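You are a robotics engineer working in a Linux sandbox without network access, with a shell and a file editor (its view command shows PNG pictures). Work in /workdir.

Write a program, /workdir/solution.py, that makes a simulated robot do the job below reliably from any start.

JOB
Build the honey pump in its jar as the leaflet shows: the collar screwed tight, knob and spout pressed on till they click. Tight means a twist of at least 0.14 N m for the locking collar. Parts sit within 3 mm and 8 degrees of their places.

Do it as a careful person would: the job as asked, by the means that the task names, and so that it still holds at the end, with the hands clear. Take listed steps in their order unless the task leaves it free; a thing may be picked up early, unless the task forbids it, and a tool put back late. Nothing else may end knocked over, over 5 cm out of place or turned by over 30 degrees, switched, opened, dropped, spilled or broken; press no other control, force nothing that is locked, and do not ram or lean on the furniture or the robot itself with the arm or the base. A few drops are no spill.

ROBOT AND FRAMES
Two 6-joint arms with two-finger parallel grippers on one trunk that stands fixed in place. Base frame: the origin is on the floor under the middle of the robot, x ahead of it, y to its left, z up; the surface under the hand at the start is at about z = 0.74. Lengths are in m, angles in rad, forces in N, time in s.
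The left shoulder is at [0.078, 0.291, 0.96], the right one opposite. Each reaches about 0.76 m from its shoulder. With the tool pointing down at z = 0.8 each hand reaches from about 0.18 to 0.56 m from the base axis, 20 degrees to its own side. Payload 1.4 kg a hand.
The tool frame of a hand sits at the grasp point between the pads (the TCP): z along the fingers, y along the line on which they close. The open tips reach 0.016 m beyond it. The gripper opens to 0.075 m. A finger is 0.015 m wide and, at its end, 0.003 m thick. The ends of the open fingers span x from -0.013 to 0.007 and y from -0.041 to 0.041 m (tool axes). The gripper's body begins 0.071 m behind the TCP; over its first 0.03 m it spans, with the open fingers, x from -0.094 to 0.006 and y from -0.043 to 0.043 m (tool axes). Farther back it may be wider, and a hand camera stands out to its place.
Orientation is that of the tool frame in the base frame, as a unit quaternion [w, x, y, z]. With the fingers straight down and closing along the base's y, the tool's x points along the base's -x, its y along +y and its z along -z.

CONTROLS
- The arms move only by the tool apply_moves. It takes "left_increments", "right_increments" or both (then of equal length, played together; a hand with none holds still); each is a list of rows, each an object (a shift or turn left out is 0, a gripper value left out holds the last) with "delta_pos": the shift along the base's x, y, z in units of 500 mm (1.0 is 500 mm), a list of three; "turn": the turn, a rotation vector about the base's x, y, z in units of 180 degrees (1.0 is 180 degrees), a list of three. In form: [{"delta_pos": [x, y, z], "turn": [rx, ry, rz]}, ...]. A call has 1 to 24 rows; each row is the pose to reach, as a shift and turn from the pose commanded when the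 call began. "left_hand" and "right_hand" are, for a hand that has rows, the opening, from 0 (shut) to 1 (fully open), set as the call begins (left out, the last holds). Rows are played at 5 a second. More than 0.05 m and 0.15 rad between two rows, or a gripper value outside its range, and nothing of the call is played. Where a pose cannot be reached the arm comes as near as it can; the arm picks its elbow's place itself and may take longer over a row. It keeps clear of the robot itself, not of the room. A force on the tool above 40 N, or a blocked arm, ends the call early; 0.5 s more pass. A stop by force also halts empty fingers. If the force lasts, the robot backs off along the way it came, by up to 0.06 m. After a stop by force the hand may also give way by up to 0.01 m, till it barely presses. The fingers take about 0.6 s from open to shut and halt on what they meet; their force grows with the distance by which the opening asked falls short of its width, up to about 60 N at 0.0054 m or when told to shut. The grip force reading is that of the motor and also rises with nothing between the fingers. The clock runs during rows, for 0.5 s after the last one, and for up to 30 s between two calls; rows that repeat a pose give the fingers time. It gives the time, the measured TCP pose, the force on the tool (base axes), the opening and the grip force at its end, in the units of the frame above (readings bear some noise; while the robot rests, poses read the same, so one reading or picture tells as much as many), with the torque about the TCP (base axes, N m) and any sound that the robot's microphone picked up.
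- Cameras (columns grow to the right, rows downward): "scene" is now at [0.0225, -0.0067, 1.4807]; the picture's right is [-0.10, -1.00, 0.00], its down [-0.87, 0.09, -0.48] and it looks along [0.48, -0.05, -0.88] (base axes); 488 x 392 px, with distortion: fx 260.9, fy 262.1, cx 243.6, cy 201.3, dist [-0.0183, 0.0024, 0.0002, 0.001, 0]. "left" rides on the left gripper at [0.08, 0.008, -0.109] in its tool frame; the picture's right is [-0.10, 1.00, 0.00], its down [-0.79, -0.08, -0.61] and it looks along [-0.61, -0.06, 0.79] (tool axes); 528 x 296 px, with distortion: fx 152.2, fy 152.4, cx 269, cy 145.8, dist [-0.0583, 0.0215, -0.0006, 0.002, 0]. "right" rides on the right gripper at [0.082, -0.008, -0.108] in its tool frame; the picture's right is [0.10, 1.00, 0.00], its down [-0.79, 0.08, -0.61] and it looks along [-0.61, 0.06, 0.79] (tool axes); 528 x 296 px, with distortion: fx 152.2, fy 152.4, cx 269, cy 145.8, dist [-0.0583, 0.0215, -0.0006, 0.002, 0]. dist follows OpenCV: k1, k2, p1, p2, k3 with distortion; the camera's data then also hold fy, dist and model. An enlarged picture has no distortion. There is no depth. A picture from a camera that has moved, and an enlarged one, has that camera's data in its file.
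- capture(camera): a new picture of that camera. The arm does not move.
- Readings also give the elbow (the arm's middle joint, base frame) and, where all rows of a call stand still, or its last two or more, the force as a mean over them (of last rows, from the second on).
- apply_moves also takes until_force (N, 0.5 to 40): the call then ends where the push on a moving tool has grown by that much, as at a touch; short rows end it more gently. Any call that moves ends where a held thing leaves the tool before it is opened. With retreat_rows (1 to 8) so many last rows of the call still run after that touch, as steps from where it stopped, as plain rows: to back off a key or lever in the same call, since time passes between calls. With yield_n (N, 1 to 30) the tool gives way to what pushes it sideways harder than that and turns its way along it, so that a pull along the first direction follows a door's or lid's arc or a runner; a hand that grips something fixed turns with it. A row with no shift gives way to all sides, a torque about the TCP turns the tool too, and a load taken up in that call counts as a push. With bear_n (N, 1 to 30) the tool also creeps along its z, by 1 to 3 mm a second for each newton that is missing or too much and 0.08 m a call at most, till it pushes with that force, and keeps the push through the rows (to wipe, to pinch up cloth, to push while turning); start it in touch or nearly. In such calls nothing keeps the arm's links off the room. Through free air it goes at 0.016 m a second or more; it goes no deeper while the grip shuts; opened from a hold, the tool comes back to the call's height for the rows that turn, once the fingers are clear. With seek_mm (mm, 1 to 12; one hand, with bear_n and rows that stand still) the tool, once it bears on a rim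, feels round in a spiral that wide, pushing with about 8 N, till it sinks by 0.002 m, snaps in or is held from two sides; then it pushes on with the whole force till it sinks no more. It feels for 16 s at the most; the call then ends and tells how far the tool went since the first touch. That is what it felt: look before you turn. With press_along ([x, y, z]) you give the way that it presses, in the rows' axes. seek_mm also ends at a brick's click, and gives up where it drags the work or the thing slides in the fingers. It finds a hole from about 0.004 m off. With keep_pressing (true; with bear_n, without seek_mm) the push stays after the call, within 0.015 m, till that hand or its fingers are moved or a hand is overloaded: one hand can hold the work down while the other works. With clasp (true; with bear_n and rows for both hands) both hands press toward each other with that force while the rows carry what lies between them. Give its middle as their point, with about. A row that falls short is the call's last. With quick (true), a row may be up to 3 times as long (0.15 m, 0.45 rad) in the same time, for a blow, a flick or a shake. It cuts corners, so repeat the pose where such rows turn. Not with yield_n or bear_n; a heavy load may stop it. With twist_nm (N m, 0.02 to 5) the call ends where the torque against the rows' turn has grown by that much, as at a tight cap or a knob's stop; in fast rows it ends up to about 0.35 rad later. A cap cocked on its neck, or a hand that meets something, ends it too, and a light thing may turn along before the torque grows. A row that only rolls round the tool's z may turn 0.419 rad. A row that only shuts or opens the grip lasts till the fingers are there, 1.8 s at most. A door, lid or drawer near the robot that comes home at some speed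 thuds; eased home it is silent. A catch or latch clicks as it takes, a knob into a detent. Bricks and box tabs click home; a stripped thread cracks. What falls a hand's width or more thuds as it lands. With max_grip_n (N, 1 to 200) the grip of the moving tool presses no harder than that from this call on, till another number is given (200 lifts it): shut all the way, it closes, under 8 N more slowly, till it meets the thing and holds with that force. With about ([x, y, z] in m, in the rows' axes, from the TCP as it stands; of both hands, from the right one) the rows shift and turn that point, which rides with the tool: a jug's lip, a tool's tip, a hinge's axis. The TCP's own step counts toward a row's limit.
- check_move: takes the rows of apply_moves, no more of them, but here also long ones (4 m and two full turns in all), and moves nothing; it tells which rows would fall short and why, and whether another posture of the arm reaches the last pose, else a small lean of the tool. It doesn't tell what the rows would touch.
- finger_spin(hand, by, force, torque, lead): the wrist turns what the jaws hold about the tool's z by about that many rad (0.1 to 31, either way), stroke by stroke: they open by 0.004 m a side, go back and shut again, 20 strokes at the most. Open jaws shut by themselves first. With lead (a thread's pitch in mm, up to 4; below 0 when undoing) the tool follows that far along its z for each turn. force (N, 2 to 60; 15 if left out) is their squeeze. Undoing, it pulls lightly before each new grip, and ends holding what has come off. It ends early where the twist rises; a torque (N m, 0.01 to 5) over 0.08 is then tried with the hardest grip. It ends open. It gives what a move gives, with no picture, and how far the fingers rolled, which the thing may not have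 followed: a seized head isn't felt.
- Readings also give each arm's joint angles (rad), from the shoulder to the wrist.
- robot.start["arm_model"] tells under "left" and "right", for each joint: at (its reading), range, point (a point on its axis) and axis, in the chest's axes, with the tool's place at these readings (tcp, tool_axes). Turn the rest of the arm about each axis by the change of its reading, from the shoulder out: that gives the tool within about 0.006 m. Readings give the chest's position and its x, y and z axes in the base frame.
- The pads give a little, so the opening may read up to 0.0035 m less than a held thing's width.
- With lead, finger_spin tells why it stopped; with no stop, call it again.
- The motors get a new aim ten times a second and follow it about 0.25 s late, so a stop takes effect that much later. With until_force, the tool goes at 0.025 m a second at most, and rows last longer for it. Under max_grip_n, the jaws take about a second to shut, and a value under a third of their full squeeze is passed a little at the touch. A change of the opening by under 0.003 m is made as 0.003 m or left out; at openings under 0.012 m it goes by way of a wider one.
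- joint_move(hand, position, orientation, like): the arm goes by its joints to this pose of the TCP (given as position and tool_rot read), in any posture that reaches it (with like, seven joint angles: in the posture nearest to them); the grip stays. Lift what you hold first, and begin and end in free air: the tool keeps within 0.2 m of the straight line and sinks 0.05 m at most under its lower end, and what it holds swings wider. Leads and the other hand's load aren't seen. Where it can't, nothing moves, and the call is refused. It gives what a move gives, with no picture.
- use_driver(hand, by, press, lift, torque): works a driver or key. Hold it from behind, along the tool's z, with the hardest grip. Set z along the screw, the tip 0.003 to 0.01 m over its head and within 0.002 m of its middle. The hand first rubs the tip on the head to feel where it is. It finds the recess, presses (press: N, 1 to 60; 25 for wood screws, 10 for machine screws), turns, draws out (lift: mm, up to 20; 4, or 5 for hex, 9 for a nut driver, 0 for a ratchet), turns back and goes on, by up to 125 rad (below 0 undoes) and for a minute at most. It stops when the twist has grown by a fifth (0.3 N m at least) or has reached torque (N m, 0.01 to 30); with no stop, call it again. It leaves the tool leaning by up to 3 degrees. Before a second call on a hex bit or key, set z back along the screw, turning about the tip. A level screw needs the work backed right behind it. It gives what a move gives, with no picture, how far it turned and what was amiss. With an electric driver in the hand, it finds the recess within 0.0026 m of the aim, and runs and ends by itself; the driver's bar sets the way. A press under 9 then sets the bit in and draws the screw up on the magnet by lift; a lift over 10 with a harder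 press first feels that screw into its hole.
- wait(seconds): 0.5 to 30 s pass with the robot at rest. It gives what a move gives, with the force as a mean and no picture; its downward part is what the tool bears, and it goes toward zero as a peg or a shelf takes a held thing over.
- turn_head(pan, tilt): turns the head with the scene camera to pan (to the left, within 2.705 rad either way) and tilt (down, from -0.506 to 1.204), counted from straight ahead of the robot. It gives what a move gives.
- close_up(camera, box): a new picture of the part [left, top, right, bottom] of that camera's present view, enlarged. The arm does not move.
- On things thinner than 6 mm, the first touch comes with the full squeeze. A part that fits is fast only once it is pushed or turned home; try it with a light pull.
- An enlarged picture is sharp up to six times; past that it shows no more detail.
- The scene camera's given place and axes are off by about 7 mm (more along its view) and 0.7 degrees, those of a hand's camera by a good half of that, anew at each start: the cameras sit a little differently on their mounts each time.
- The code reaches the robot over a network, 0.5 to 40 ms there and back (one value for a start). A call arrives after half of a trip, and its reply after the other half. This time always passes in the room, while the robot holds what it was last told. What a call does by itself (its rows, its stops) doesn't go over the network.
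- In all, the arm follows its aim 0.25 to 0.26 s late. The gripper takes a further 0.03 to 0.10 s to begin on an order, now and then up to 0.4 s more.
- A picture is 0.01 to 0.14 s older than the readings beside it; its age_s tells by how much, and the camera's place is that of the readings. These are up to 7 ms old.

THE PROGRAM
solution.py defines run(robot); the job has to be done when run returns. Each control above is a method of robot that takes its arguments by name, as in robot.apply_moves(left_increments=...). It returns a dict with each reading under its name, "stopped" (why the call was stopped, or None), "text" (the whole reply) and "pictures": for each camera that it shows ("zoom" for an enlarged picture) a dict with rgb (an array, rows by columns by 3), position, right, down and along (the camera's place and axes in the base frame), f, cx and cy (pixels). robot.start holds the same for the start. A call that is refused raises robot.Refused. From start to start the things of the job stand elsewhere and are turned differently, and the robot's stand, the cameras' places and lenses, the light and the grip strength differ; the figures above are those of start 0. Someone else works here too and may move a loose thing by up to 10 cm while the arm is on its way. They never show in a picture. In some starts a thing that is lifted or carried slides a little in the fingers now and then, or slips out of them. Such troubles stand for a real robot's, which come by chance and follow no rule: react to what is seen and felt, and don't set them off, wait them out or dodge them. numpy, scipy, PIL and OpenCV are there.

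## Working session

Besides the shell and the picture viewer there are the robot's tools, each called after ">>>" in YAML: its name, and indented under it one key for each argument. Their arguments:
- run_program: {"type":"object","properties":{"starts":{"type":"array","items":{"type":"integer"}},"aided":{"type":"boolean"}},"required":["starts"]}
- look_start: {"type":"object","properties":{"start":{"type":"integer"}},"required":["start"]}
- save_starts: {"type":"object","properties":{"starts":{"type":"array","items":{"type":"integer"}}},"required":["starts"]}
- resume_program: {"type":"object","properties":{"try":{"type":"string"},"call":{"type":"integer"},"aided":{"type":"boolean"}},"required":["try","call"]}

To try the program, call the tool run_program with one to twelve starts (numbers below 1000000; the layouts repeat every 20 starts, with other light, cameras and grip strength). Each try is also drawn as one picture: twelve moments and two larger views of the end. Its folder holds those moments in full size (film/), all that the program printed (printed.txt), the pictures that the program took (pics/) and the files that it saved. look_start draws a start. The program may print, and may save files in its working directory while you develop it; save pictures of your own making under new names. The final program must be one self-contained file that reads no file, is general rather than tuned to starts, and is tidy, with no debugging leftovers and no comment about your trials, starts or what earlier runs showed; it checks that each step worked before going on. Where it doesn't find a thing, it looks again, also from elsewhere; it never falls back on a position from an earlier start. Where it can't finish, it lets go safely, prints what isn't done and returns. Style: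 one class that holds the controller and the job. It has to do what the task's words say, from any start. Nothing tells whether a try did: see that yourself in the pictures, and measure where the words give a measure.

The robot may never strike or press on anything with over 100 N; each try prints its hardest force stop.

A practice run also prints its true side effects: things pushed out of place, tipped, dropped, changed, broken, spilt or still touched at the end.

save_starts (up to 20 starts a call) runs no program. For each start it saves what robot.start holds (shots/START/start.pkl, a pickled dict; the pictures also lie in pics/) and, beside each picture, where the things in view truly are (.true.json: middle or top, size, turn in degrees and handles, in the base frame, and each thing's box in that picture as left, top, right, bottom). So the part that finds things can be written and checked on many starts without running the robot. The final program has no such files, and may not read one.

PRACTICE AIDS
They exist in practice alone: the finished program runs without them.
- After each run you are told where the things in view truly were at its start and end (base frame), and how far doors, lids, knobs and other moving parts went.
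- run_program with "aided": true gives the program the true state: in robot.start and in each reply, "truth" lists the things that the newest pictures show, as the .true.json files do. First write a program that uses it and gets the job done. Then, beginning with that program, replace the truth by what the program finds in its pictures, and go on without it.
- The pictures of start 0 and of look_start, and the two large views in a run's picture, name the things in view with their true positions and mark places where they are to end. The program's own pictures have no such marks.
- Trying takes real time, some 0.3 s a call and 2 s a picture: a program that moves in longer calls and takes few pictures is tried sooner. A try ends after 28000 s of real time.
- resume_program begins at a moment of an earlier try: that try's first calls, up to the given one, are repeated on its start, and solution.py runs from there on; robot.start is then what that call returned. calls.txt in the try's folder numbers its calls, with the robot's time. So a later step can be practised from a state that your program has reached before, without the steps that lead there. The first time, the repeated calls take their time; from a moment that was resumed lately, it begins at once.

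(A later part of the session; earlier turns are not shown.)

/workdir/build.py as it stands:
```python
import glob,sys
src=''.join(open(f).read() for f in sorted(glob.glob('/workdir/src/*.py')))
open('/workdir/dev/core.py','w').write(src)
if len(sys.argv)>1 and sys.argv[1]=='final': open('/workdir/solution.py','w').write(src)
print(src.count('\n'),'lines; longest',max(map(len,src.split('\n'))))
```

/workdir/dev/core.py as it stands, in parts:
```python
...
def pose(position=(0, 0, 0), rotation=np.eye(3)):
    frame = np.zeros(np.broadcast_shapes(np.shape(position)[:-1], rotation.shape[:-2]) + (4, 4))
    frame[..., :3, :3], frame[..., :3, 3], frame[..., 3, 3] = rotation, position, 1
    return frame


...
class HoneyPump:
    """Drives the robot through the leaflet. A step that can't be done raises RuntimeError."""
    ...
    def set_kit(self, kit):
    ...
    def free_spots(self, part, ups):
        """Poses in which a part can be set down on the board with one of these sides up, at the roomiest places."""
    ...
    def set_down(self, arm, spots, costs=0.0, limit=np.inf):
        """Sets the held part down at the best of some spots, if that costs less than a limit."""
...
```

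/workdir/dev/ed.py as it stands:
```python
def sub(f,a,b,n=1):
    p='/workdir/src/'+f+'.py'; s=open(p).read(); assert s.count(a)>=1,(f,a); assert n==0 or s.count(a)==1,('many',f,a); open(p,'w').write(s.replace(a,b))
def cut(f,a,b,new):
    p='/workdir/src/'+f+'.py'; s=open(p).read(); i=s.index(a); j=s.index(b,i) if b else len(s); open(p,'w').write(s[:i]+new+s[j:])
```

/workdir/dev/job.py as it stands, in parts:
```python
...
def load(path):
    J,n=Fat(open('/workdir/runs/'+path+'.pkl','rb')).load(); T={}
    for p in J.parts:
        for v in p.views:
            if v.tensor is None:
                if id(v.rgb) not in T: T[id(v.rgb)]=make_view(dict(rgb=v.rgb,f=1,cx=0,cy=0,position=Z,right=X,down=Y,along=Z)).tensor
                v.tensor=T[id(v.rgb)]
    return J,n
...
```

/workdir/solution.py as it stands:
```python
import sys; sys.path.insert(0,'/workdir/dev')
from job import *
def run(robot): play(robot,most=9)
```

```bash
cd /workdir; cat src/l_job.py
```

```text
    # ---- the job

    def set_seats(self):
        """For each part: the gates that it passes, how deep it may be let go, and the height at which it rests."""
        kit, jar = self.kit, Record(name="jar", chain=())

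        def gate(host, point, height, within, looks=4):
            return Record(host=host, point=np.multiply(point, MM), height=height * MM, within=within * MM, looks=looks)

        def seat(height, depths, *gates, clicks=False, shades=None, plainness=0.37, play=((0.8, 0.8, 1), 2.5)):
            return Record(height=height * MM, depths=np.multiply(depths, MM), gates=gates, clicks=clicks, shades=shades,
                          plainness=plainness, play=(np.multiply(play[0], MM), np.multiply(play[1], DEG)))
        barrel, outlet, rod = (kit.body, (*BARREL, 112)), (kit.body, (*OUTLET, 103.7)), (kit.plunger, (0, 0, 85))
        kit.body.seat = seat(4.3, [13], gate(jar, (0, 0, JAR_TOP), 0, 6, 1), gate(jar, (0, 0, 15), 0, 0.6, 1),
                             plainness=0.45, play=((0.6, 0.6, 0.05), (0.05, 0.05, 1)))
        kit.first_ball.seat = seat(20, [-4, -8], gate(*barrel, -8, 2.5, 1), shades=(3, 13.8))
        kit.second_ball.seat = seat(20, [-4, -8], gate(*outlet, -8, 2, 1), shades=(3, 10.7))
        kit.spring.seat = seat(28, [30, 22, 15], gate(*barrel, 0, 0.6), shades=(10.5, 13.8))
        kit.plunger.seat = seat(83, [35, 25], gate(*barrel, 0, 0.4), play=((0.8, 0.8, 1), 1.2))
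        kit.lid.seat = seat(90.3, [26, 20, 14], gate(kit.body, (0, 7, 165), 0, 3, 1),
                            gate(kit.body, (0, 0, 112), 0, 0.6), plainness=0.57)
        kit.collar.seat = seat(100.2, [14, 10], gate(*rod, 23, 1), gate(*barrel, 0, 0.6))
        kit.ring.seat = seat(120.4, [25, 18, 12], gate(*rod, 0, 0.8))
        kit.knob.seat = seat(158, [11], gate(*rod, 0, 0.6), clicks=True)
        kit.spout.seat = seat(108.4, [17], gate(*outlet, -16, 0.8), clicks=True, plainness=0.3)

    def holding(self, arm):
        """The grip as it now is."""
        return Record(tools=inverse(arm.part.chain[1].pose)[None], widths=np.array([arm.width]))

    def holder(self, part):
        return next((arm for arm in self.arms if arm.part is part), None)

    def set_down(self, arm, spots, costs=0.0, limit=np.inf):
        """Sets the held part down at the best of some spots, if that costs less than a limit."""
        part = arm.part
        frames = spots[:, None] @ part.releases
        holds = self.hold_costs(arm, frames, self.holding(arm), self.standing(part))[..., 0]
        costs = (holds + release_costs(part)).T + costs
        if costs.min(initial=np.inf) >= limit:
            return False
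        release, spot = np.unravel_index(costs.argmin(), costs.shape)
        tool = frames[spot, release] @ inverse(part.chain[1].pose)
        self.travel(arm, pose(LIFT * Z) @ tool)
        self.glide(arm, pose(8 * MM * Z) @ tool)
        self.glide(arm, pose(-1 * MM * Z) @ tool, 0.06)
        if arm.tool.pose[2, 3] > tool[2, 3] + 8 * MM:
            raise RuntimeError(f"the {part.name} did not come down on the board")
        self.let_go(arm)
        part.chain = node(placed(part.chain) @ inverse(part.releases[release]), 3 * MM, 5 * DEG),
        return True

    def bring(self, part):
        """Gets a part into a hand that can put it on its seat; gives the arm, the part's turn and its depth."""
        for _ in range(7):
            if not self.holder(part):
                self.locate(part)
                plan = self.plan_pick(part)
                if (plan.risk > 7 or plan.cost > 26) and self.drag(part, plan):
                    continue
                self.lift(self.pick(part, plan))
                part.tried.pop()
            arm = self.holder(part)
            self.measure(arm, carry(self.held_pose(arm), part.shape.middle), part.shape.reach + 25 * MM)
            costs = self.seat_costs(arm, part, self.holding(arm))[..., 0]
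            if costs.min() > 20 and self.set_down(arm, *self.detours(part, self.direct_costs(part))[:2], costs.min()):
                continue
            if not np.isfinite(costs.min()):
                break
            depth, turn = np.unravel_index(costs.argmin(), costs.shape)
            return arm, part.symmetries[turn], part.seat.depths[depth]
        raise RuntimeError(f"no grip was found with which the {part.name} goes in")

    def peer(self, part):
        """Looks down a tube for a part: the metal that it shades is as bright as the tube's rim while it is bare."""
        gate, (inner, outer) = part.seat.gates[0], part.seat.shades
        mouth = carry(placed(gate.host.chain), gate.point)
        for arm in self.view_closely(mouth, (0.17, 0.2, 0.24), lambda sights: -40 * sights[:, 2, 2],
                                     squints=steps(-40, 40, 20) * DEG):
            view = self.look(arm, mouth, 30 * MM)[1]
            fit([view], gate.host.chain, np.array([1.5, 1, 0.6, 0]) * MM, [gate.host.name])
            rim = carry(placed(gate.host.chain), gate.point + hoop(outer, 0) * MM)
            shaded = carry(self.rest_pose(part), hoop(inner, 0) * MM)
            shaded = shaded[~hidden(placed(view.chain)[:3, 3], shaded, view.things, start=50 * MM)]
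            if len(shaded):
                return np.median(colours(view, shaded)) < 0.32 * colours(view, rim).mean()
        return False

    def seated(self, part, hands=()):
        """Whether the cameras show a part on its seat.

        One that clicks may stand a little proud before that, and afterwards the click vouches for its place.
        """
        rest = self.rest_pose(part)
        if part.seat.shades:
            part.chain = ()
            return self.peer(part)
        hands = hands or self.view_closely(carry(rest, part.shape.middle).clip((-1, -1, 0.1)), (0.2, 0.25, 0.3),
                                           lambda sights: -np.abs(sights[:, 2, 2] + 0.6))
        if not self.watch(part, rest, hands):
            return False
        clicks = part.seat.clicks
        limits = (7, 7, 5, 10, 10, 6) if clicks and self.clicked else (3, 3, 3 + 2 * clicks, 6, 6, 5)
        off = twist(rest, placed(part.chain)) / limits / np.repeat([MM, DEG], 3)
        return np.abs(off[:5 if part.round else 6]).max() < 1

    def leave(self, arm, helpers=()):
        """Leaves the held part on its seat, pressed if it clicks, and sees that it is there.

        What it had pushed aside springs back as it is let go.
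        """
        part = arm.part
        if part.seat.clicks:
            self.press(arm)
        self.let_go(arm)
        for host in self.kit.body, self.kit.plunger:
            if host.done and length((placed(host.chain) - self.rest_pose(host))[:2, 3]) > 1.5 * MM:
                host.chain = node(self.rest_pose(host)),
        if not self.seated(part, [arm, *helpers]):
            raise RuntimeError(f"the {part.name} is not home")

    def install(self, part):
        """Puts a part on its seat; if it doesn't click by the grip that brought it, it is gripped anew."""
        near = on_pump(placed(part.chain)) if part.chain else part.over_pump
        if self.holder(part) or not near or not self.seated(part):
            arm, turn, depth = self.bring(part)
            self.clicked = False
            self.follow_kit()
            self.leave(arm, self.put(arm, turn, depth))
        if part.seat.clicks and not self.clicked:
            self.leave(self.pick(part, self.plan_pick(part)))
            if not self.clicked:
                raise RuntimeError(f"the {part.name} has not clicked")
        part.done, self.clicked = True, False

    def turn_collar(self, arm, stroke, force, legs, pace, **options):
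        """One stroke in some legs, and the way back with open fingers.

        Gives the twist that was read last, infinite if the robot stopped; a leg that reads tight is the last.
        """
        self.grasp(arm, COLLAR_WIDTH, force)
        arm.push = 4.0
        for leg in legs:
            free = self.drive(arm, leg, pace, **options)
            felt = self.reply[arm.name + "_ft_torque"][2] if free else np.inf
            if felt > TIGHT:
                break
        arm.push = 0.0
        self.set_fingers(arm, COLLAR_WIDTH + RELEASE)
        reached = length(stroke - arm.angles).argmin()
        self.drive(arm, [*stroke[reached:0:-2], stroke[0]])
        return felt

    def tighten(self, collar):
        """Screws the collar down; once it resists, its twist is measured in a slow turn with a hard grip."""
        arm, grips = self.plan_strokes()
        self.set_fingers(arm, COLLAR_WIDTH + RELEASE)
        home = pose(np.r_[self.rest_pose(collar)[:2, 3], COLLAR_HOME])
        self.travel(arm, home @ grips[0] @ pose(-APPROACH * Z))
        self.look(arm, home[:3, 3], 50 * MM)
        self.close_in(arm, home @ grips[0], grips[0, :3, 2])
        stroke = np.array([motor_angles(arm, home @ grip) for grip in grips])
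        for _ in range(350 // len(stroke)):
            if (self.turn_collar(arm, stroke, 28, [stroke[::2]], 0.9, twist_nm=0.2) > 0.5 * TIGHT
                    and TIGHT < self.turn_collar(arm, stroke, 45, stroke[1:11, None], 0.25) < np.inf):
                break
        else:
            raise RuntimeError("the collar does not come tight")
        self.back_off(arm, COLLAR_WIDTH + RELEASE)
        collar.seat.height = COLLAR_HOME
        if not self.seated(collar):
            raise RuntimeError("the collar is tight, but not down on the lid")

    def stand_down(self):
        """Clears the hands from the work; what they hold is set down on the board."""
        for arm in self.arms:
            arm.push = 0.0
            with contextlib.suppress(*self.troubles):
                close = self.gaps(arm, arm.angles[None], self.standing())[0] < 12 * MM
                if arm.part:
                    if close or on_pump(self.held_pose(arm)):
                        self.lift(arm)
                    self.set_down(arm, self.free_spots(arm.part, arm.part.rests))
                elif close:
                    self.back_off(arm, arm.width + RELEASE)
        for arm in self.arms:
            with contextlib.suppress(*self.troubles):
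                self.park(arm)

    def persist(self, step, *arguments):
        """Tries a step till it works; tells whether it did."""
        for _ in range(ATTEMPTS):
            try:
                if self.scene.chain and step != self.find_kit:
                    self.follow_kit()
                step(*arguments)
                return True
            except self.troubles as trouble:
                print(f"Trouble: {trouble}.")
                self.stand_down()
        return False

    def build(self):
        tasks = [("find the kit", self.find_kit), ("find the parts", self.find_parts)]
        for part in self.parts:
            tasks.append((f"fit the {part.name}", self.install, part))
            if part is self.kit.collar:
                tasks.append(("tighten the collar", self.tighten, part))
        while tasks and self.persist(*tasks[0][1:]):
            tasks.pop(0)
        self.stand_down()
        print("Not done: " + ", ".join(task[0] for task in tasks) if tasks else "The pump is built.")


def run(robot):
    HoneyPump(robot).build()
```

```bash
cd /workdir; export OMP_NUM_THREADS=1 OPENBLAS_NUM_THREADS=1; cp -r src old/src_072b; cat > /tmp/e20.py <<'E'
import sys; sys.path.insert(0,'/workdir/dev')
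from ed import sub, cut
sub('l_job','''                    self.set_down(arm, self.free_spots(arm.part, arm.part.rests))
''','''                    if not self.set_down(arm, self.free_spots(arm.part, arm.part.rests)):
                        self.set_down(arm, self.free_spots(arm.part, arm.part.ups))
''')
E
python3 /tmp/e20.py; python3 build.py final; python3 -m pyflakes solution.py 2>&1 | head; grep -n "open(\|pickle\|print(\|truth\|/workdir" solution.py; python3 - <<'E'
import sys; sys.path.insert(0,'/workdir/dev')
from core import *
import pickle
class F: Refused=KeyError
f=F(); f.start=pickle.load(open('/workdir/shots/0/start.pkl','rb'))
J=HoneyPump(f); J.set_kit(pose((0.5,0,0.754)))
for p in J.parts:
    print(p.name,len(J.free_spots(p,p.rests)),len(J.free_spots(p,p.ups)))
E
cp solution.py old/final_c.py
```

```text
2241 lines; longest 120
python3.13: No module named pyflakes
1089:def footprint(things, reach):
1720:        room = cv2.distanceTransform(1 - footprint(others, 90), cv2.DIST_L2, 5) * CELL
1727:            gaps = cv2.erode(room, footprint([thing("", part.shape, node(turn))], 25)).ravel()
2224:                print(f"Trouble: {trouble}.")
2237:        print("Not done: " + ", ".join(task[0] for task in tasks) if tasks else "The pump is built.")
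body 422 418
first ball 8 8
second ball 8 8
spring 152 296
plunger 152 160
lid 120 124
collar 152 304
ring 152 296
knob 152 296
spout 288 576
```

>>> run_program:
  starts: [2000,2001,2002,2003,2004,2005,2006,2007,2008,2009,2010,2011]

```text
start 2000: the program ran to its end; ended at 1132 s after 861 calls; force stops 0; side effects: none; picture: runs/073_start2000/film.png
truly, at the start (base frame, m): pump body middle [0.565, 0.084, 0.81], turned 104.0 degrees; valve ball middle [0.34, 0.17, 0.768], turned -90.0 degrees; valve ball middle [0.34, 0.08, 0.768], turned -90.0 degrees; pump spring middle [0.398, 0.25, 0.767], turned -44.0 degrees; pump plunger middle [0.459, 0.147, 0.796], turned -19.0 degrees; jar lid middle [0.53, -0.26, 0.768], turned -83.0 degrees; portion ring middle [0.316, -0.119, 0.759], turned 73.0 degrees; locking collar middle [0.426, -0.319, 0.761], turned 44.0 degrees; pump knob middle [0.573, -0.069, 0.766], turned 153.0 degrees; pump spout middle [0.281, 0.003, 0.757], turned 167.0 degrees; honey jar middle [0.465, -0.035, 0.799], turned -90.0 degrees; pump board middle [0.435, -0.035, 0.77], turned -90.0 degrees; green staff t-shirt middle [0.45, -0.455, 0.784], its own corners (two of the hem, then the upper outer ends) [[0.354, -0.473, 0.742], [0.465, -0.439, 0.741], [0.356, -0.553, 0.749], [0.374, -0.393, 0.741]], the middle of its top edge [0.556, -0.485, 0.746], 12% lying open
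truly, at the end (base frame, m): pump body middle [0.466, -0.034, 0.814], turned -91.0 degrees; pump plunger middle [0.466, -0.014, 0.879], turned -43.0 degrees; jar lid middle [0.465, -0.035, 0.858], turned -91.0 degrees; portion ring middle [0.466, -0.014, 0.88], turned 41.0 degrees; locking collar middle [0.466, -0.014, 0.861], turned 171.0 degrees; pump knob middle [0.466, -0.014, 0.924], turned 149.0 degrees; pump spout middle [0.428, -0.058, 0.876], turned -93.0 degrees; green staff t-shirt middle [0.45, -0.455, 0.784], its own corners (two of the hem, then the upper outer ends) [[0.354, -0.473, 0.742], [0.465, -0.439, 0.741], [0.356, -0.553, 0.749], [0.374, -0.393, 0.741]], the middle of its top edge [0.556, -0.485, 0.746], 12% lying open; folded green t-shirt middle [0.455, -0.794, 0.769], turned -89.0 degrees
The pump is built.

start 2001: the program ran to its end; ended at 1157 s after 847 calls; force stops 0; side effects: none; picture: runs/073_start2001/film.png
truly, at the start (base frame, m): pump body middle [0.669, 0.083, 0.81], turned 71.0 degrees; valve ball middle [0.44, 0.12, 0.768], turned -90.0 degrees; valve ball middle [0.44, 0.03, 0.768], turned -90.0 degrees; pump spring middle [0.477, 0.053, 0.781], turned 20.0 degrees; pump plunger middle [0.496, 0.197, 0.782], turned 69.0 degrees; jar lid middle [0.547, -0.312, 0.768], turned 93.0 degrees; portion ring middle [0.381, -0.305, 0.745], turned 59.0 degrees; locking collar middle [0.45, -0.331, 0.767], turned -20.0 degrees; pump knob middle [0.385, -0.04, 0.761], turned -153.0 degrees; pump spout middle [0.392, -0.21, 0.766], turned 19.0 degrees; honey jar middle [0.565, -0.085, 0.799], turned -90.0 degrees; pump board middle [0.535, -0.085, 0.77], turned -90.0 degrees
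truly, at the end (base frame, m): pump body middle [0.565, -0.085, 0.814], turned -91.0 degrees; pump plunger middle [0.566, -0.065, 0.879], turned 55.0 degrees; jar lid middle [0.566, -0.084, 0.858], turned -89.0 degrees; portion ring middle [0.566, -0.065, 0.88], turned 101.0 degrees; locking collar middle [0.566, -0.065, 0.861], turned 82.0 degrees; pump knob middle [0.566, -0.065, 0.924], turned 74.0 degrees; pump spout middle [0.528, -0.11, 0.876], turned -90.0 degrees; green staff t-shirt middle [0.55, -0.505, 0.784], its own corners (two of the hem, then the upper outer ends) [[0.454, -0.523, 0.742], [0.565, -0.489, 0.741], [0.456, -0.603, 0.749], [0.474, -0.443, 0.741]], the middle of its top edge [0.656, -0.535, 0.746], 12% lying open
The pump is built.

start 2002: the program ran to its end; ended at 1265 s after 921 calls; force stops 0; side effects: none; picture: runs/073_start2002/film.png
truly, at the start (base frame, m): pump body middle [0.559, 0.221, 0.81], turned -114.0 degrees; valve ball middle [0.44, 0.22, 0.768], turned -90.0 degrees; valve ball middle [0.44, 0.13, 0.768], turned -90.0 degrees; pump spring middle [0.705, 0.209, 0.751], turned -91.0 degrees; pump plunger middle [0.403, 0.265, 0.796], turned -58.0 degrees; jar lid middle [0.639, -0.198, 0.768], turned -26.0 degrees; portion ring middle [0.524, -0.216, 0.759], turned -84.0 degrees; locking collar middle [0.705, -0.007, 0.753], turned -107.0 degrees; pump knob middle [0.385, 0.033, 0.761], turned -26.0 degrees; pump spout middle [0.471, 0.006, 0.766], turned 18.0 degrees; green staff t-shirt middle [0.55, -0.405, 0.784], its own corners (two of the hem, then the upper outer ends) [[0.455, -0.422, 0.742], [0.565, -0.389, 0.741], [0.456, -0.503, 0.749], [0.474, -0.343, 0.741]], the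 middle of its top edge [0.656, -0.435, 0.746], 12% lying open; honey jar middle [0.565, 0.015, 0.799], turned -90.0 degrees; pump board middle [0.535, 0.015, 0.77], turned -90.0 degrees
truly, at the end (base frame, m): pump body middle [0.565, 0.015, 0.814], turned -92.0 degrees; pump plunger middle [0.566, 0.035, 0.879], turned -129.0 degrees; jar lid middle [0.565, 0.014, 0.858], turned -92.0 degrees; portion ring middle [0.566, 0.035, 0.88], turned -30.0 degrees; locking collar middle [0.566, 0.035, 0.861], turned -87.0 degrees; pump knob middle [0.566, 0.035, 0.924], turned 55.0 degrees; pump spout middle [0.527, -0.012, 0.876], turned -90.0 degrees; green staff t-shirt middle [0.55, -0.405, 0.784], its own corners (two of the hem, then the upper outer ends) [[0.455, -0.422, 0.742], [0.565, -0.389, 0.741], [0.456, -0.503, 0.749], [0.474, -0.343, 0.741]], the middle of its top edge [0.656, -0.435, 0.746], 12% lying open
The pump is built.

start 2003: the program ran to its end; ended at 1265 s after 906 calls; force stops 0; side effects: none; picture: runs/073_start2003/film.png
truly, at the start (base frame, m): pump body middle [0.421, 0.097, 0.81], turned -10.0 degrees; valve ball middle [0.29, 0.12, 0.768], turned -90.0 degrees; valve ball middle [0.29, 0.03, 0.768], turned -90.0 degrees; pump spring middle [0.538, 0.128, 0.767], turned -32.0 degrees; pump plunger middle [0.451, 0.179, 0.796], turned -64.0 degrees; jar lid middle [0.492, -0.3, 0.768], turned 6.0 degrees; portion ring middle [0.336, -0.082, 0.759], turned -25.0 degrees; locking collar middle [0.228, -0.26, 0.761], turned -5.0 degrees; pump knob middle [0.367, -0.341, 0.766], turned 110.0 degrees; pump spout middle [0.238, -0.356, 0.752], turned -119.0 degrees; honey jar middle [0.415, -0.085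, 0.799], turned -90.0 degrees; pump board middle [0.385, -0.085, 0.77], turned -90.0 degrees; green staff t-shirt middle [0.4, -0.505, 0.784], its own corners (two of the hem, then the upper outer ends) [[0.304, -0.523, 0.742], [0.415, -0.489, 0.741], [0.306, -0.603, 0.749], [0.324, -0.443, 0.741]], the middle of its top edge [0.506, -0.535, 0.746], 12% lying open
truly, at the end (base frame, m): pump body middle [0.416, -0.085, 0.814], turned -90.0 degrees; pump plunger middle [0.417, -0.065, 0.879], turned -105.0 degrees; jar lid middle [0.416, -0.084, 0.858], turned -89.0 degrees; portion ring middle [0.416, -0.065, 0.88], turned 137.0 degrees; locking collar middle [0.416, -0.065, 0.861], turned 152.0 degrees; pump knob middle [0.417, -0.065, 0.924], turned 160.0 degrees; pump spout middle [0.379, -0.111, 0.876], turned -89.0 degrees; green staff t-shirt middle [0.4, -0.505, 0.784], its own corners (two of the hem, then the upper outer ends) [[0.304, -0.523, 0.742], [0.415, -0.489, 0.741], [0.306, -0.603, 0.749], [0.324, -0.443, 0.741]], the middle of its top edge [0.506, -0.535, 0.746], 12% lying open
Trouble: the left arm can't reach that far.
The pump is built.

start 2004: the program ran to its end; ended at 1418 s after 972 calls; force stops 0; side effects: none; picture: runs/073_start2004/film.png
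truly, at the start (base frame, m): pump body middle [0.695, 0.123, 0.759], turned 128.0 degrees; valve ball middle [0.39, 0.07, 0.768], turned -90.0 degrees; valve ball middle [0.39, -0.02, 0.768], turned -90.0 degrees; pump spring middle [0.427, 0.047, 0.781], turned -79.0 degrees; pump plunger middle [0.55, -0.032, 0.796], turned -107.0 degrees; jar lid middle [0.55, -0.31, 0.768], turned -90.0 degrees; portion ring middle [0.325, -0.159, 0.745], turned 28.0 degrees; locking collar middle [0.641, -0.246, 0.761], turned 117.0 degrees; pump knob middle [0.371, -0.097, 0.766], turned 16.0 degrees; pump spout middle [0.438, -0.345, 0.766], turned 122.0 degrees; green staff t-shirt middle [0.5, -0.555, 0.784], its own corners (two of the hem, then the upper outer ends) [[0.404, -0.573, 0.742], [0.515, -0.539, 0.741], [0.406, -0.653, 0.749], [0.424, -0.493, 0.741]], the middle of its top edge [0.606, -0.585, 0.746], 12% lying open; honey jar middle [0.515, -0.135, 0.799], turned -90.0 degrees; pump board middle [0.485, -0.135, 0.77], turned -90.0 degrees
truly, at the end (base frame, m): pump body middle [0.516, -0.134, 0.814], turned -90.0 degrees; pump plunger middle [0.516, -0.114, 0.879], turned -96.0 degrees; jar lid middle [0.516, -0.134, 0.858], turned -91.0 degrees; portion ring middle [0.516, -0.114, 0.88], turned 79.0 degrees; locking collar middle [0.516, -0.114, 0.861], turned 113.0 degrees; pump knob middle [0.516, -0.114, 0.924], turned -32.0 degrees; pump spout middle [0.479, -0.162, 0.876], turned -88.0 degrees; green staff t-shirt middle [0.5, -0.555, 0.784], its own corners (two of the hem, then the upper outer ends) [[0.404, -0.573, 0.742], [0.515, -0.539, 0.741], [0.406, -0.653, 0.749], [0.424, -0.493, 0.741]], the middle of its top edge [0.606, -0.585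, 0.746], 12% lying open
The pump is built.

start 2005: the program ran to its end; ended at 2081 s after 1452 calls; force stops 0; side effects: none; picture: runs/073_start2005/film.png
truly, at the start (base frame, m): pump body middle [0.618, 0.223, 0.81], turned 170.0 degrees; valve ball middle [0.44, 0.27, 0.768], turned -90.0 degrees; valve ball middle [0.44, 0.18, 0.768], turned -90.0 degrees; pump spring middle [0.691, 0.233, 0.767], turned 13.0 degrees; pump plunger middle [0.467, 0.233, 0.796], turned -36.0 degrees; jar lid middle [0.6, -0.11, 0.768], turned -90.0 degrees; portion ring middle [0.47, -0.222, 0.745], turned -41.0 degrees; locking collar middle [0.386, -0.206, 0.76], turned -30.0 degrees; pump knob middle [0.407, 0.131, 0.766], turned -49.0 degrees; pump spout middle [0.475, -0.106, 0.766], turned -57.0 degrees; green staff t-shirt middle [0.55, -0.355, 0.784], its own corners (two of the hem, then the upper outer ends) [[0.454, -0.373, 0.742], [0.565, -0.339, 0.741], [0.456, -0.453, 0.749], [0.474, -0.293, 0.741]], the middle of its top edge [0.656, -0.385, 0.746], 12% lying open; honey jar middle [0.565, 0.065, 0.799], turned -90.0 degrees; pump board middle [0.535, 0.065, 0.77], turned -90.0 degrees
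truly, at the end (base frame, m): pump body middle [0.566, 0.065, 0.814], turned -90.0 degrees; jar lid middle [0.622, 0.3, 0.768], turned -50.0 degrees; portion ring middle [0.47, -0.222, 0.745], turned -41.0 degrees; locking collar middle [0.385, -0.207, 0.76], turned -30.0 degrees; pump knob middle [0.407, 0.131, 0.766], turned -49.0 degrees; pump spout middle [0.475, -0.106, 0.766], turned -57.0 degrees; honey jar middle [0.565, 0.065, 0.799], turned -90.0 degrees; pump board middle [0.535, 0.065, 0.77], turned -90.0 degrees; green staff t-shirt middle [0.55, -0.355, 0.784], its own corners (two of the hem, then the upper outer ends) [[0.454, -0.373, 0.742], [0.565, -0.339, 0.741], [0.456, -0.453, 0.749], [0.474, -0.293, 0.741]], the middle of its top edge [0.656, -0.385, 0.746], 12% lying open; folded green t-shirt middle [0.555, -0.694, 0.769], turned -89.0 degrees
Trouble: no grip was found with which the lid goes in.
Trouble: no grip was found with which the lid goes in.
Trouble: no grip was found with which the lid goes in.
Trouble: no grip was found with which the lid goes in.
Trouble: no grip was found with which the lid goes in.
Trouble: no grip was found with which the lid goes in.
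Trouble: no grip was found with which the lid goes in.
Trouble: no grip was found with which the lid goes in.
Not done: fit the lid, fit the collar, tighten the collar, fit the ring, fit the knob, fit the spout

start 2006: the program ran to its end; ended at 1227 s after 890 calls; force stops 0; side effects: none; picture: runs/073_start2006/film.png
truly, at the start (base frame, m): pump body middle [0.613, 0.1, 0.81], turned 26.0 degrees; valve ball middle [0.39, 0.12, 0.768], turned -90.0 degrees; valve ball middle [0.39, 0.03, 0.768], turned -90.0 degrees; pump spring middle [0.425, 0.157, 0.781], turned 116.0 degrees; pump plunger middle [0.538, 0.154, 0.796], turned 150.0 degrees; jar lid middle [0.562, -0.31, 0.768], turned 48.0 degrees; portion ring middle [0.423, -0.215, 0.759], turned 116.0 degrees; pump knob middle [0.376, -0.022, 0.766], turned 75.0 degrees; pump spout middle [0.341, -0.245, 0.76], turned -176.0 degrees; honey jar middle [0.515, -0.085, 0.799], turned -90.0 degrees; pump board middle [0.485, -0.085, 0.77], turned -90.0 degrees
truly, at the end (base frame, m): pump body middle [0.515, -0.085, 0.814], turned -92.0 degrees; pump plunger middle [0.515, -0.065, 0.879], turned 127.0 degrees; jar lid middle [0.515, -0.084, 0.858], turned -91.0 degrees; portion ring middle [0.516, -0.065, 0.88], turned 117.0 degrees; locking collar middle [0.516, -0.065, 0.861], turned 129.0 degrees; pump knob middle [0.515, -0.065, 0.924], turned 53.0 degrees; pump spout middle [0.477, -0.109, 0.876], turned -92.0 degrees; green staff t-shirt middle [0.5, -0.505, 0.784], its own corners (two of the hem, then the upper outer ends) [[0.404, -0.523, 0.742], [0.515, -0.489, 0.741], [0.406, -0.603, 0.749], [0.424, -0.443, 0.741]], the middle of its top edge [0.606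, -0.535, 0.746], 12% lying open
The pump is built.

start 2007: the program ran to its end; ended at 1333 s after 999 calls; force stops 0; side effects: none; picture: runs/073_start2007/film.png
truly, at the start (base frame, m): pump body middle [0.549, 0.233, 0.81], turned 109.0 degrees; valve ball middle [0.34, 0.17, 0.768], turned -90.0 degrees; valve ball middle [0.34, 0.08, 0.768], turned -90.0 degrees; pump spring middle [0.387, 0.071, 0.781], turned -114.0 degrees; pump plunger middle [0.593, 0.062, 0.782], turned -167.0 degrees; jar lid middle [0.538, -0.269, 0.768], turned 153.0 degrees; portion ring middle [0.313, -0.179, 0.759], turned -174.0 degrees; locking collar middle [0.284, -0.111, 0.762], turned -45.0 degrees; pump knob middle [0.574, -0.073, 0.766], turned -167.0 degrees; pump spout middle [0.291, -0.027, 0.757], turned 171.0 degrees; honey jar middle [0.465, -0.035, 0.799], turned -90.0 degrees; pump board middle [0.435, -0.035, 0.77], turned -90.0 degrees; green staff t-shirt middle [0.45, -0.455, 0.784], its own corners (two of the hem, then the upper outer ends) [[0.354, -0.473, 0.742], [0.465, -0.439, 0.741], [0.356, -0.553, 0.749], [0.374, -0.393, 0.741]], the middle of its top edge [0.556, -0.485, 0.746], 12% lying open
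truly, at the end (base frame, m): pump body middle [0.465, -0.035, 0.814], turned -92.0 degrees; pump plunger middle [0.466, -0.015, 0.879], turned -164.0 degrees; jar lid middle [0.465, -0.034, 0.858], turned -90.0 degrees; portion ring middle [0.466, -0.015, 0.88], turned -134.0 degrees; locking collar middle [0.466, -0.015, 0.861], turned 49.0 degrees; pump knob middle [0.466, -0.015, 0.924], turned -136.0 degrees; pump spout middle [0.427, -0.06, 0.876], turned -91.0 degrees; green staff t-shirt middle [0.45, -0.455, 0.784], its own corners (two of the hem, then the upper outer ends) [[0.354, -0.473, 0.742], [0.465, -0.439, 0.741], [0.356, -0.553, 0.749], [0.374, -0.393, 0.741]], the middle of its top edge [0.556, -0.485, 0.746], 12% lying open; folded green t-shirt middle [0.455, -0.794, 0.769], turned -89.0 degrees
Trouble: the plunger slipped out of the fingers.
Trouble: the ring was not where it had been.
Trouble: the knob slipped out of the fingers.
The pump is built.

start 2008: the program ran to its end; ended at 1148 s after 856 calls; force stops 0; side effects: none; picture: runs/073_start2008/film.png
truly, at the start (base frame, m): pump body middle [0.477, 0.077, 0.81], turned 14.0 degrees; valve ball middle [0.34, 0.07, 0.768], turned -90.0 degrees; valve ball middle [0.34, -0.02, 0.768], turned -90.0 degrees; pump spring middle [0.314, 0.025, 0.781], turned -135.0 degrees; pump plunger middle [0.409, 0.154, 0.782], turned 155.0 degrees; jar lid middle [0.539, -0.349, 0.768], turned -137.0 degrees; locking collar middle [0.262, -0.302, 0.762], turned 84.0 degrees; pump spout middle [0.317, -0.387, 0.761], turned -50.0 degrees; honey jar middle [0.465, -0.135, 0.799], turned -90.0 degrees; pump board middle [0.435, -0.135, 0.77], turned -90.0 degrees
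truly, at the end (base frame, m): pump body middle [0.465, -0.134, 0.814], turned -92.0 degrees; pump plunger middle [0.465, -0.114, 0.879], turned 111.0 degrees; jar lid middle [0.465, -0.135, 0.858], turned -91.0 degrees; portion ring middle [0.466, -0.115, 0.88], turned -114.0 degrees; locking collar middle [0.466, -0.114, 0.861], turned -62.0 degrees; pump knob middle [0.465, -0.114, 0.924], turned -88.0 degrees; pump spout middle [0.427, -0.16, 0.876], turned -90.0 degrees; green staff t-shirt middle [0.45, -0.555, 0.784], its own corners (two of the hem, then the upper outer ends) [[0.354, -0.573, 0.742], [0.465, -0.539, 0.741], [0.356, -0.653, 0.749], [0.374, -0.493, 0.741]], the middle of its top edge [0.556, -0.585, 0.746], 12% lying open
Trouble: the right arm can't reach that far.
The pump is built.

start 2009: the program ran to its end; ended at 1260 s after 931 calls; force stops 0; side effects: none; picture: runs/073_start2009/film.png
truly, at the start (base frame, m): pump body middle [0.41, 0.084, 0.81], turned 174.0 degrees; valve ball middle [0.39, 0.02, 0.768], turned -90.0 degrees; valve ball middle [0.39, -0.07, 0.768], turned -90.0 degrees; pump spring middle [0.62, -0.08, 0.781], turned -118.0 degrees; pump plunger middle [0.431, -0.006, 0.796], turned 148.0 degrees; jar lid middle [0.564, -0.38, 0.768], turned 127.0 degrees; portion ring middle [0.425, -0.136, 0.759], turned -97.0 degrees; locking collar middle [0.356, -0.33, 0.767], turned -176.0 degrees; pump spout middle [0.346, -0.449, 0.754], turned -147.0 degrees; honey jar middle [0.515, -0.185, 0.799], turned -90.0 degrees; pump board middle [0.485, -0.185, 0.77], turned -90.0 degrees
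truly, at the end (base frame, m): pump body middle [0.515, -0.185, 0.814], turned -91.0 degrees; pump plunger middle [0.515, -0.165, 0.879], turned 153.0 degrees; jar lid middle [0.516, -0.184, 0.858], turned -91.0 degrees; portion ring middle [0.515, -0.165, 0.88], turned -86.0 degrees; locking collar middle [0.515, -0.165, 0.861], turned -83.0 degrees; pump knob middle [0.515, -0.165, 0.924], turned 141.0 degrees; pump spout middle [0.478, -0.21, 0.876], turned -91.0 degrees; green staff t-shirt middle [0.5, -0.605, 0.784], its own corners (two of the hem, then the upper outer ends) [[0.404, -0.623, 0.742], [0.515, -0.589, 0.741], [0.406, -0.703, 0.749], [0.424, -0.543, 0.741]], the middle of its top edge [0.606, -0.635, 0.746], 12% lying open
Trouble: the plunger slipped out of the fingers.
The pump is built.

start 2010: the program ran to its end; ended at 1548 s after 1077 calls; force stops 0; side effects: none; picture: runs/073_start2010/film.png
truly, at the start (base frame, m): pump body middle [0.523, 0.098, 0.81], turned 105.0 degrees; valve ball middle [0.39, 0.07, 0.768], turned -90.0 degrees; valve ball middle [0.39, -0.02, 0.768], turned -90.0 degrees; pump spring middle [0.442, 0.123, 0.781], turned -158.0 degrees; pump plunger middle [0.587, 0.013, 0.796], turned -60.0 degrees; jar lid middle [0.636, -0.23, 0.766], turned -88.0 degrees; portion ring middle [0.48, -0.299, 0.759], turned -29.0 degrees; locking collar middle [0.328, -0.27, 0.761], turned -160.0 degrees; pump knob middle [0.545, -0.263, 0.766], turned -163.0 degrees; pump spout middle [0.396, -0.389, 0.766], turned 77.0 degrees; honey jar middle [0.515, -0.135, 0.799], turned -90.0 degrees; pump board middle [0.485, -0.135, 0.77], turned -90.0 degrees; green staff t-shirt middle [0.5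, -0.555, 0.784], its own corners (two of the hem, then the upper outer ends) [[0.404, -0.573, 0.742], [0.515, -0.539, 0.741], [0.406, -0.653, 0.749], [0.424, -0.493, 0.741]], the middle of its top edge [0.606, -0.585, 0.746], 12% lying open
truly, at the end (base frame, m): pump body middle [0.515, -0.135, 0.814], turned -91.0 degrees; pump plunger middle [0.516, -0.115, 0.879], turned -71.0 degrees; jar lid middle [0.515, -0.134, 0.858], turned -90.0 degrees; portion ring middle [0.516, -0.115, 0.88], turned -7.0 degrees; locking collar middle [0.516, -0.115, 0.861], turned -89.0 degrees; pump knob middle [0.516, -0.115, 0.924], turned 150.0 degrees; pump spout middle [0.478, -0.16, 0.876], turned -92.0 degrees; green staff t-shirt middle [0.5, -0.555, 0.784], its own corners (two of the hem, then the upper outer ends) [[0.404, -0.573, 0.742], [0.515, -0.539, 0.741], [0.406, -0.653, 0.749], [0.424, -0.493, 0.741]], the middle of its top edge [0.606, -0.585, 0.746], 12% lying open
Trouble: the right arm did not get through.
Trouble: the lid slipped out of the fingers.
Trouble: the spout slipped out of the fingers.
The pump is built.

start 2011: the program ran to its end; ended at 1094 s after 847 calls; force stops 0; side effects: none; picture: runs/073_start2011/film.png
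truly, at the start (base frame, m): pump body middle [0.544, 0.114, 0.81], turned -2.0 degrees; valve ball middle [0.34, 0.07, 0.768], turned -90.0 degrees; valve ball middle [0.34, -0.02, 0.768], turned -90.0 degrees; pump spring middle [0.283, -0.029, 0.767], turned -85.0 degrees; pump plunger middle [0.462, -0.002, 0.796], turned 91.0 degrees; jar lid middle [0.5, -0.31, 0.768], turned -90.0 degrees; portion ring middle [0.276, -0.202, 0.745], turned 88.0 degrees; locking collar middle [0.379, -0.417, 0.762], turned 108.0 degrees; pump knob middle [0.28, -0.134, 0.759], turned -152.0 degrees; pump spout middle [0.391, -0.115, 0.766], turned -155.0 degrees; honey jar middle [0.465, -0.135, 0.799], turned -90.0 degrees; pump board middle [0.435, -0.135, 0.77], turned -90.0 degrees
truly, at the end (base frame, m): pump body middle [0.466, -0.135, 0.814], turned -91.0 degrees; pump plunger middle [0.466, -0.115, 0.879], turned 104.0 degrees; jar lid middle [0.466, -0.135, 0.858], turned -91.0 degrees; portion ring middle [0.466, -0.115, 0.88], turned 2.0 degrees; locking collar middle [0.466, -0.115, 0.861], turned -138.0 degrees; pump knob middle [0.466, -0.115, 0.924], turned -83.0 degrees; pump spout middle [0.429, -0.159, 0.876], turned -93.0 degrees; green staff t-shirt middle [0.45, -0.555, 0.784], its own corners (two of the hem, then the upper outer ends) [[0.354, -0.573, 0.742], [0.465, -0.539, 0.741], [0.356, -0.653, 0.749], [0.374, -0.493, 0.741]], the middle of its top edge [0.556, -0.585, 0.746], 12% lying open
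The pump is built.
```

```bash
cd /workdir; cmp solution.py old/final_c.py && echo same; ls runs/073_start2005 | head; ls runs/073_start2005/pics | wc -l; head -c 1500 runs/073_start2005/calls.txt; cat dev/job.py | head -120
```

```text
same
calls.txt
film
film.png
pics
printed.txt
solution.py
1062
1 2.1 s joint_move
2 3.1 s joint_move
3 3.2 s capture
4 3.7 s close_up
5 3.8 s close_up
6 3.8 s close_up
7 3.9 s close_up
8 4.6 s close_up
9 4.6 s close_up
10 4.7 s close_up
11 4.7 s close_up
12 5.0 s close_up
13 5.1 s close_up
14 5.1 s close_up
15 5.2 s close_up
16 9.0 s apply_moves
17 10.2 s wait
18 10.2 s capture
19 10.3 s close_up
20 11.5 s close_up
21 13.2 s apply_moves
22 14.4 s wait
23 14.4 s capture
24 14.5 s close_up
25 19.1 s apply_moves
26 22.9 s apply_moves
27 24.1 s wait
28 24.1 s capture
29 24.2 s close_up
30 25.5 s close_up
31 27.1 s apply_moves
32 28.4 s wait
33 28.4 s capture
34 28.5 s close_up
35 32.7 s apply_moves
36 57.8 s close_up
37 57.9 s close_up
38 57.9 s close_up
39 57.9 s close_up
40 63.1 s apply_moves
41 64.3 s wait
42 64.4 s capture
43 64.5 s close_up
44 71.5 s apply_moves
45 74.8 s apply_moves
46 76.0 s wait
47 76.0 s capture
48 76.1 s close_up
49 78.8 s apply_moves
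50 80.6 s apply_moves
51 82.3 s apply_moves
52 83.5 s apply_moves
53 85.2 s apply_moves
54 87.5 s apply_moves
55 88.7 s apply_moves
56 90.6 s apply_moves
57 91.8 s wait
58 91.9 s capture
59 92.0 s close_up
60 92.1 s close_up
61 92.5 s close_up
62 92.6 s close_up
63 92.6 s close_up
64 92.7 s close_up
65 98.5 s apply_moves
66 99.9 s wait
67 99.9 s capture
68 100.0 s close_up
69 100.1 s close_up
70 102.0 s apply_moves
71 104.1 s apply_moves
72 105.3 s wait
73 105.4 s capture
74 105.5 s close_up
75 105.6 s close_up
76 108.1 s apply_moves
77 109.8 s apply_moves
78 111.6 s apply_moves
79 11"""dev harness: logs the methods, saves overlays and states"""
import sys; sys.path.insert(0,'/workdir/dev')
from kit import *
import kit
SHOTS=[]; LOG=[None]
def truth_err(J,part):
    T=truth_of(J.layout); n=part.name.split()[-1]
    if n not in T or n=='ball' or 'jar' not in T or not part.chain: return ''
    o=np.array(T['jar']['centre'])*(1,1,0)+(0,0,.754); F=placed(part.chain)
    tilt=angle_between(F[:3,2],Z)/DEG; tt=T[n].get('tilt',0)
    if n in('ring','spring'): tilt=min(tilt,180-tilt); tt=min(tt,180-tt)
    return '%.1f/%.0f'%(length(carry(F,part.shape.middle)+o-T[n]['centre'])/MM,tilt-tt)
def layout_of(): return int(os.getcwd().split('start')[-1].split('_')[0])%20
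class Slim(pickle.Pickler):
    def persistent_id(s,o): return 'T' if isinstance(o,np.ndarray) and o.dtype==np.float32 and o.ndim==3 and o.shape[2]==3 and o.shape[0]>200 else None
class Fat(pickle.Unpickler):
    def persistent_load(s,pid): return None
def load(path):
    J,n=Fat(open('/workdir/runs/'+path+'.pkl','rb')).load(); T={}
    for p in J.parts:
        for v in p.views:
            if v.tensor is None:
                if id(v.rgb) not in T: T[id(v.rgb)]=make_view(dict(rgb=v.rgb,f=1,cx=0,cy=0,position=Z,right=X,down=Y,along=Z)).tensor
                v.tensor=T[id(v.rgb)]
    return J,n
def save_state(J,name):
    if isinstance(J.robot.r,Replay): return
    r,t=J.robot,J.troubles; J.robot=J.troubles=None
    with open(name+'.pkl','wb') as f: Slim(f).dump((J,r.n))
    J.robot,J.troubles=r,t; P(f'== state {name} at call {r.n}')
def desc(t): return 'tilt %.0f head %.0f'%(angle_between(t[:3,2],-Z)/DEG,np.arctan2(t[1,2],t[0,2])/DEG)
def P(*a): print(*a,flush=True,file=LOG[0] or sys.stdout)
def where(part):
    if not part.chain: return 'nowhere'
    F=placed(part.chain); return f"{(F[:3,3]/MM).round(1)} {(rotvec(F[:3,:3])/DEG).round(1) if not part.round else (F[:3,2]).round(2)}"
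LAST={}
def recorded(name):
    f=getattr(core,name)
    def g(*a,**k):
        r=f(*a,**k); LAST[name]=a,r
        if name=='best_fit': a[0].score=r[0]
        if name=='colours': LAST['cols']=LAST.get('cols',[])[-1:]+[(a,r)]
        if name=='lock_on': LAST['locked']=r
        if name=='kit_agreement' and len(a[0])==4: P('   scene agreement %.2f'%r)
        return r
    setattr(core,name,g)
for n in 'agreement best_fit colours fit lock_on kit_agreement'.split(): recorded(n)
class Job(HoneyPump):
    verbose=1
    def tag(s): return f'[{s.robot.n}]'
    def shot(s,views,text,names=None):
        for k,v in enumerate(views):
            im=draw(v,1,rad=.55,text=f'{s.robot.n} {text}' if not k else '',names=names)
            views[k]=v; SHOTS.append(cv2.resize(im,(round(im.shape[1]*296/im.shape[0]),296)))
        os.makedirs('s',exist_ok=True); cv2.imwrite(f's/{s.robot.n:04d}.jpg',np.hstack(SHOTS),[1,90]); SHOTS.clear()
    def take(s,reply):
        super().take(reply)
        extra=[l[:170] for l in reply['text'].split('\n') if not l.startswith(('time_s','left_','right_','chest','head pan','left joints','right joints','stops so far'))]
        if extra: P(s.tag(),'!!',extra,[a.angles.round(2) for a in s.arms] if 'reach' in reply['text'] else '')
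    def persist(s,step,*a):
        name=step.__name__+('_'+a[0].name.replace(' ','_') if a else ''); s.finished=getattr(s,'finished',[])
        if name in s.finished: return True
        def logged(*a):
            try: step(*a)
            except Exception as e:
                tb=traceback.extract_tb(e.__traceback__)
                P(s.tag(),'TROUBLE',name,repr(e)[:200],' < '.join(f.name for f in tb[::-1] if f.filename.endswith('core.py')))
                if not isinstance(e,RuntimeError): P(traceback.format_exc())
                s.trouble_count=getattr(s,'trouble_count',0)+1
                if s.trouble_count>s.most_troubles: raise KeyError('too many troubles')
                raise
        ok=super().persist(logged,*a)
        P(s.tag(),'DONE' if ok else 'FAILED',name,'t=%.0f'%s.reply['time_s'])
        if ok:
            s.finished.append(name)
            if name=='find_kit': P('   leaflet',s.leaflet[0].shape is LEAFLET_ROOM,(placed(s.leaflet[0].chain)[:2,3]/MM).round())
            else: save_state(s,name.replace('install_',''))
        return ok
    def survey(s,views):
        V=super().survey(views)
        P(s.tag(),'survey',len(V),' | '.join(f'{p.name[:4]} {p.score:.2f} {truth_err(s,p) or bool(p.chain)}' for p in s.parts if not p.done and len(p.chain)<2))
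        mont([draw(v,1,rad=.6) for v in V[-8:]],f'survey{s.robot.n}.png',4,1); return V
    def confirm(s,arm,part,afresh=False):
        was=placed(part.chain); r=super().confirm(arm,part,afresh)
        if on_pump(was): return r
        (V,_),(ag,_)=LAST['agreement']; sc=support(part,placed(V[0].things[-1].chain),clues(showing(V,part)[0]))
        P(s.tag(),'confirm',part.name,arm.name,'%.2f'%sc,'agree %.2f'%ag,truth_err(s,part),mm(twist(was,placed(part.chain))) if r else 'GONE')
        s.shot(V,f'{part.name} {sc:.2f}'); return r
    def plan_pick(s,part):
        t=time.process_time(); r=super().plan_pick(part); P(s.tag(),'plan',part.name,r.arm.name,np.round([r.cost,r.risk],2),'w %.1f'%(r.width/MM),desc(placed(part.chain)@r.grip@r.skew),'SKEW%.0f'%(length(rotvec(r.skew[:3,:3]))/DEG)*bool(not r.along),'at',where(part),'%.0fs'%(time.process_time()-t)); return r
    def plan_drag(s,part,limit):
        t=time.process_time(); r=super().plan_drag(part,limit); P(s.tag(),'plan_drag',r and (r[0].name,desc(r[1]),(r[2]/MM).round()),'%.0fs'%(time.process_time()-t)); return r
    def set_down(s,arm,*a):
        part=arm.part; r=super().set_down(arm,*a); P(s.tag(),'set_down',r,where(part),a[2:]); return r
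    def put(s,arm,turn,depth):
        P(s.tag(),'put',arm.part.name,arm.name,desc(s.tool_over(arm,arm.part.seat.gates[0],turn,0)),depth/MM,'cost %.1f'%s.seat_costs(arm,arm.part,s.holding(arm)).min())
        h=super().put(arm,turn,depth); P(s.tag(),'  in, offset',(s.offset(arm,arm.part.seat.gates[-1],turn)/MM).round(1),'helpers',len(h)); return h
    def lower(s,arm,gate,turn,depth,*a):
        n=s.robot.n; r=super().lower(arm,gate,turn,depth,*a)
        if not r or s.robot.n>n+3: P(s.tag(),'  LOWER',arm.part.name,r,depth/MM,(s.offset(arm,gate,turn)/MM).round(1))
        return r
    def line_up(s,arm,tool,direction,within,point=(0,0,0)):
        e=lambda: ((carry(arm.tool.pose,point)-carry(tool,point))/MM).round(1)
        n=s.robot.n; m0=e()
        try: super().line_up(arm,tool,direction,within,point)
        finally:
            if s.verbose and s.robot.n>n: P(s.tag(),'  line_up',s.robot.n-n,m0,'->',e())
    def watch(s,part,frame,hands):
        r=super().watch(part,frame,hands); (V,_),(ag,_)=LAST['agreement']
        P(s.tag(),'watch',part.name,'%.2f'%ag,where(part),np.round([agreement([v],part.name)[0] for v in V],2)); s.shot(V,'watch '+part.name); return r
    def peer(s,part):
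        LAST['cols']=[]; r=super().peer(part)
        if len(LAST['cols'])==2:
            ((v,a),A),(_,B)=LAST['cols']
            P(s.tag(),'peer',part.name,r,'n',len(a),'spot %.0f rim %.0f ratio %.2f'%(np.median(A),B.mean(),np.median(A)/B.mean()))
            s.shot([v],'peer '+part.name,names=['x'])
        else: P(s.tag(),'peer',part.name,'NO POSTURE')
        return r
    def look(s,arm,around,radius):
        LAST['locked']=None; was=arm.tool.pose; sd=np.sqrt(np.diag(np.linalg.inv(arm.tool.weight))); V=super().look(arm,around,radius)
```

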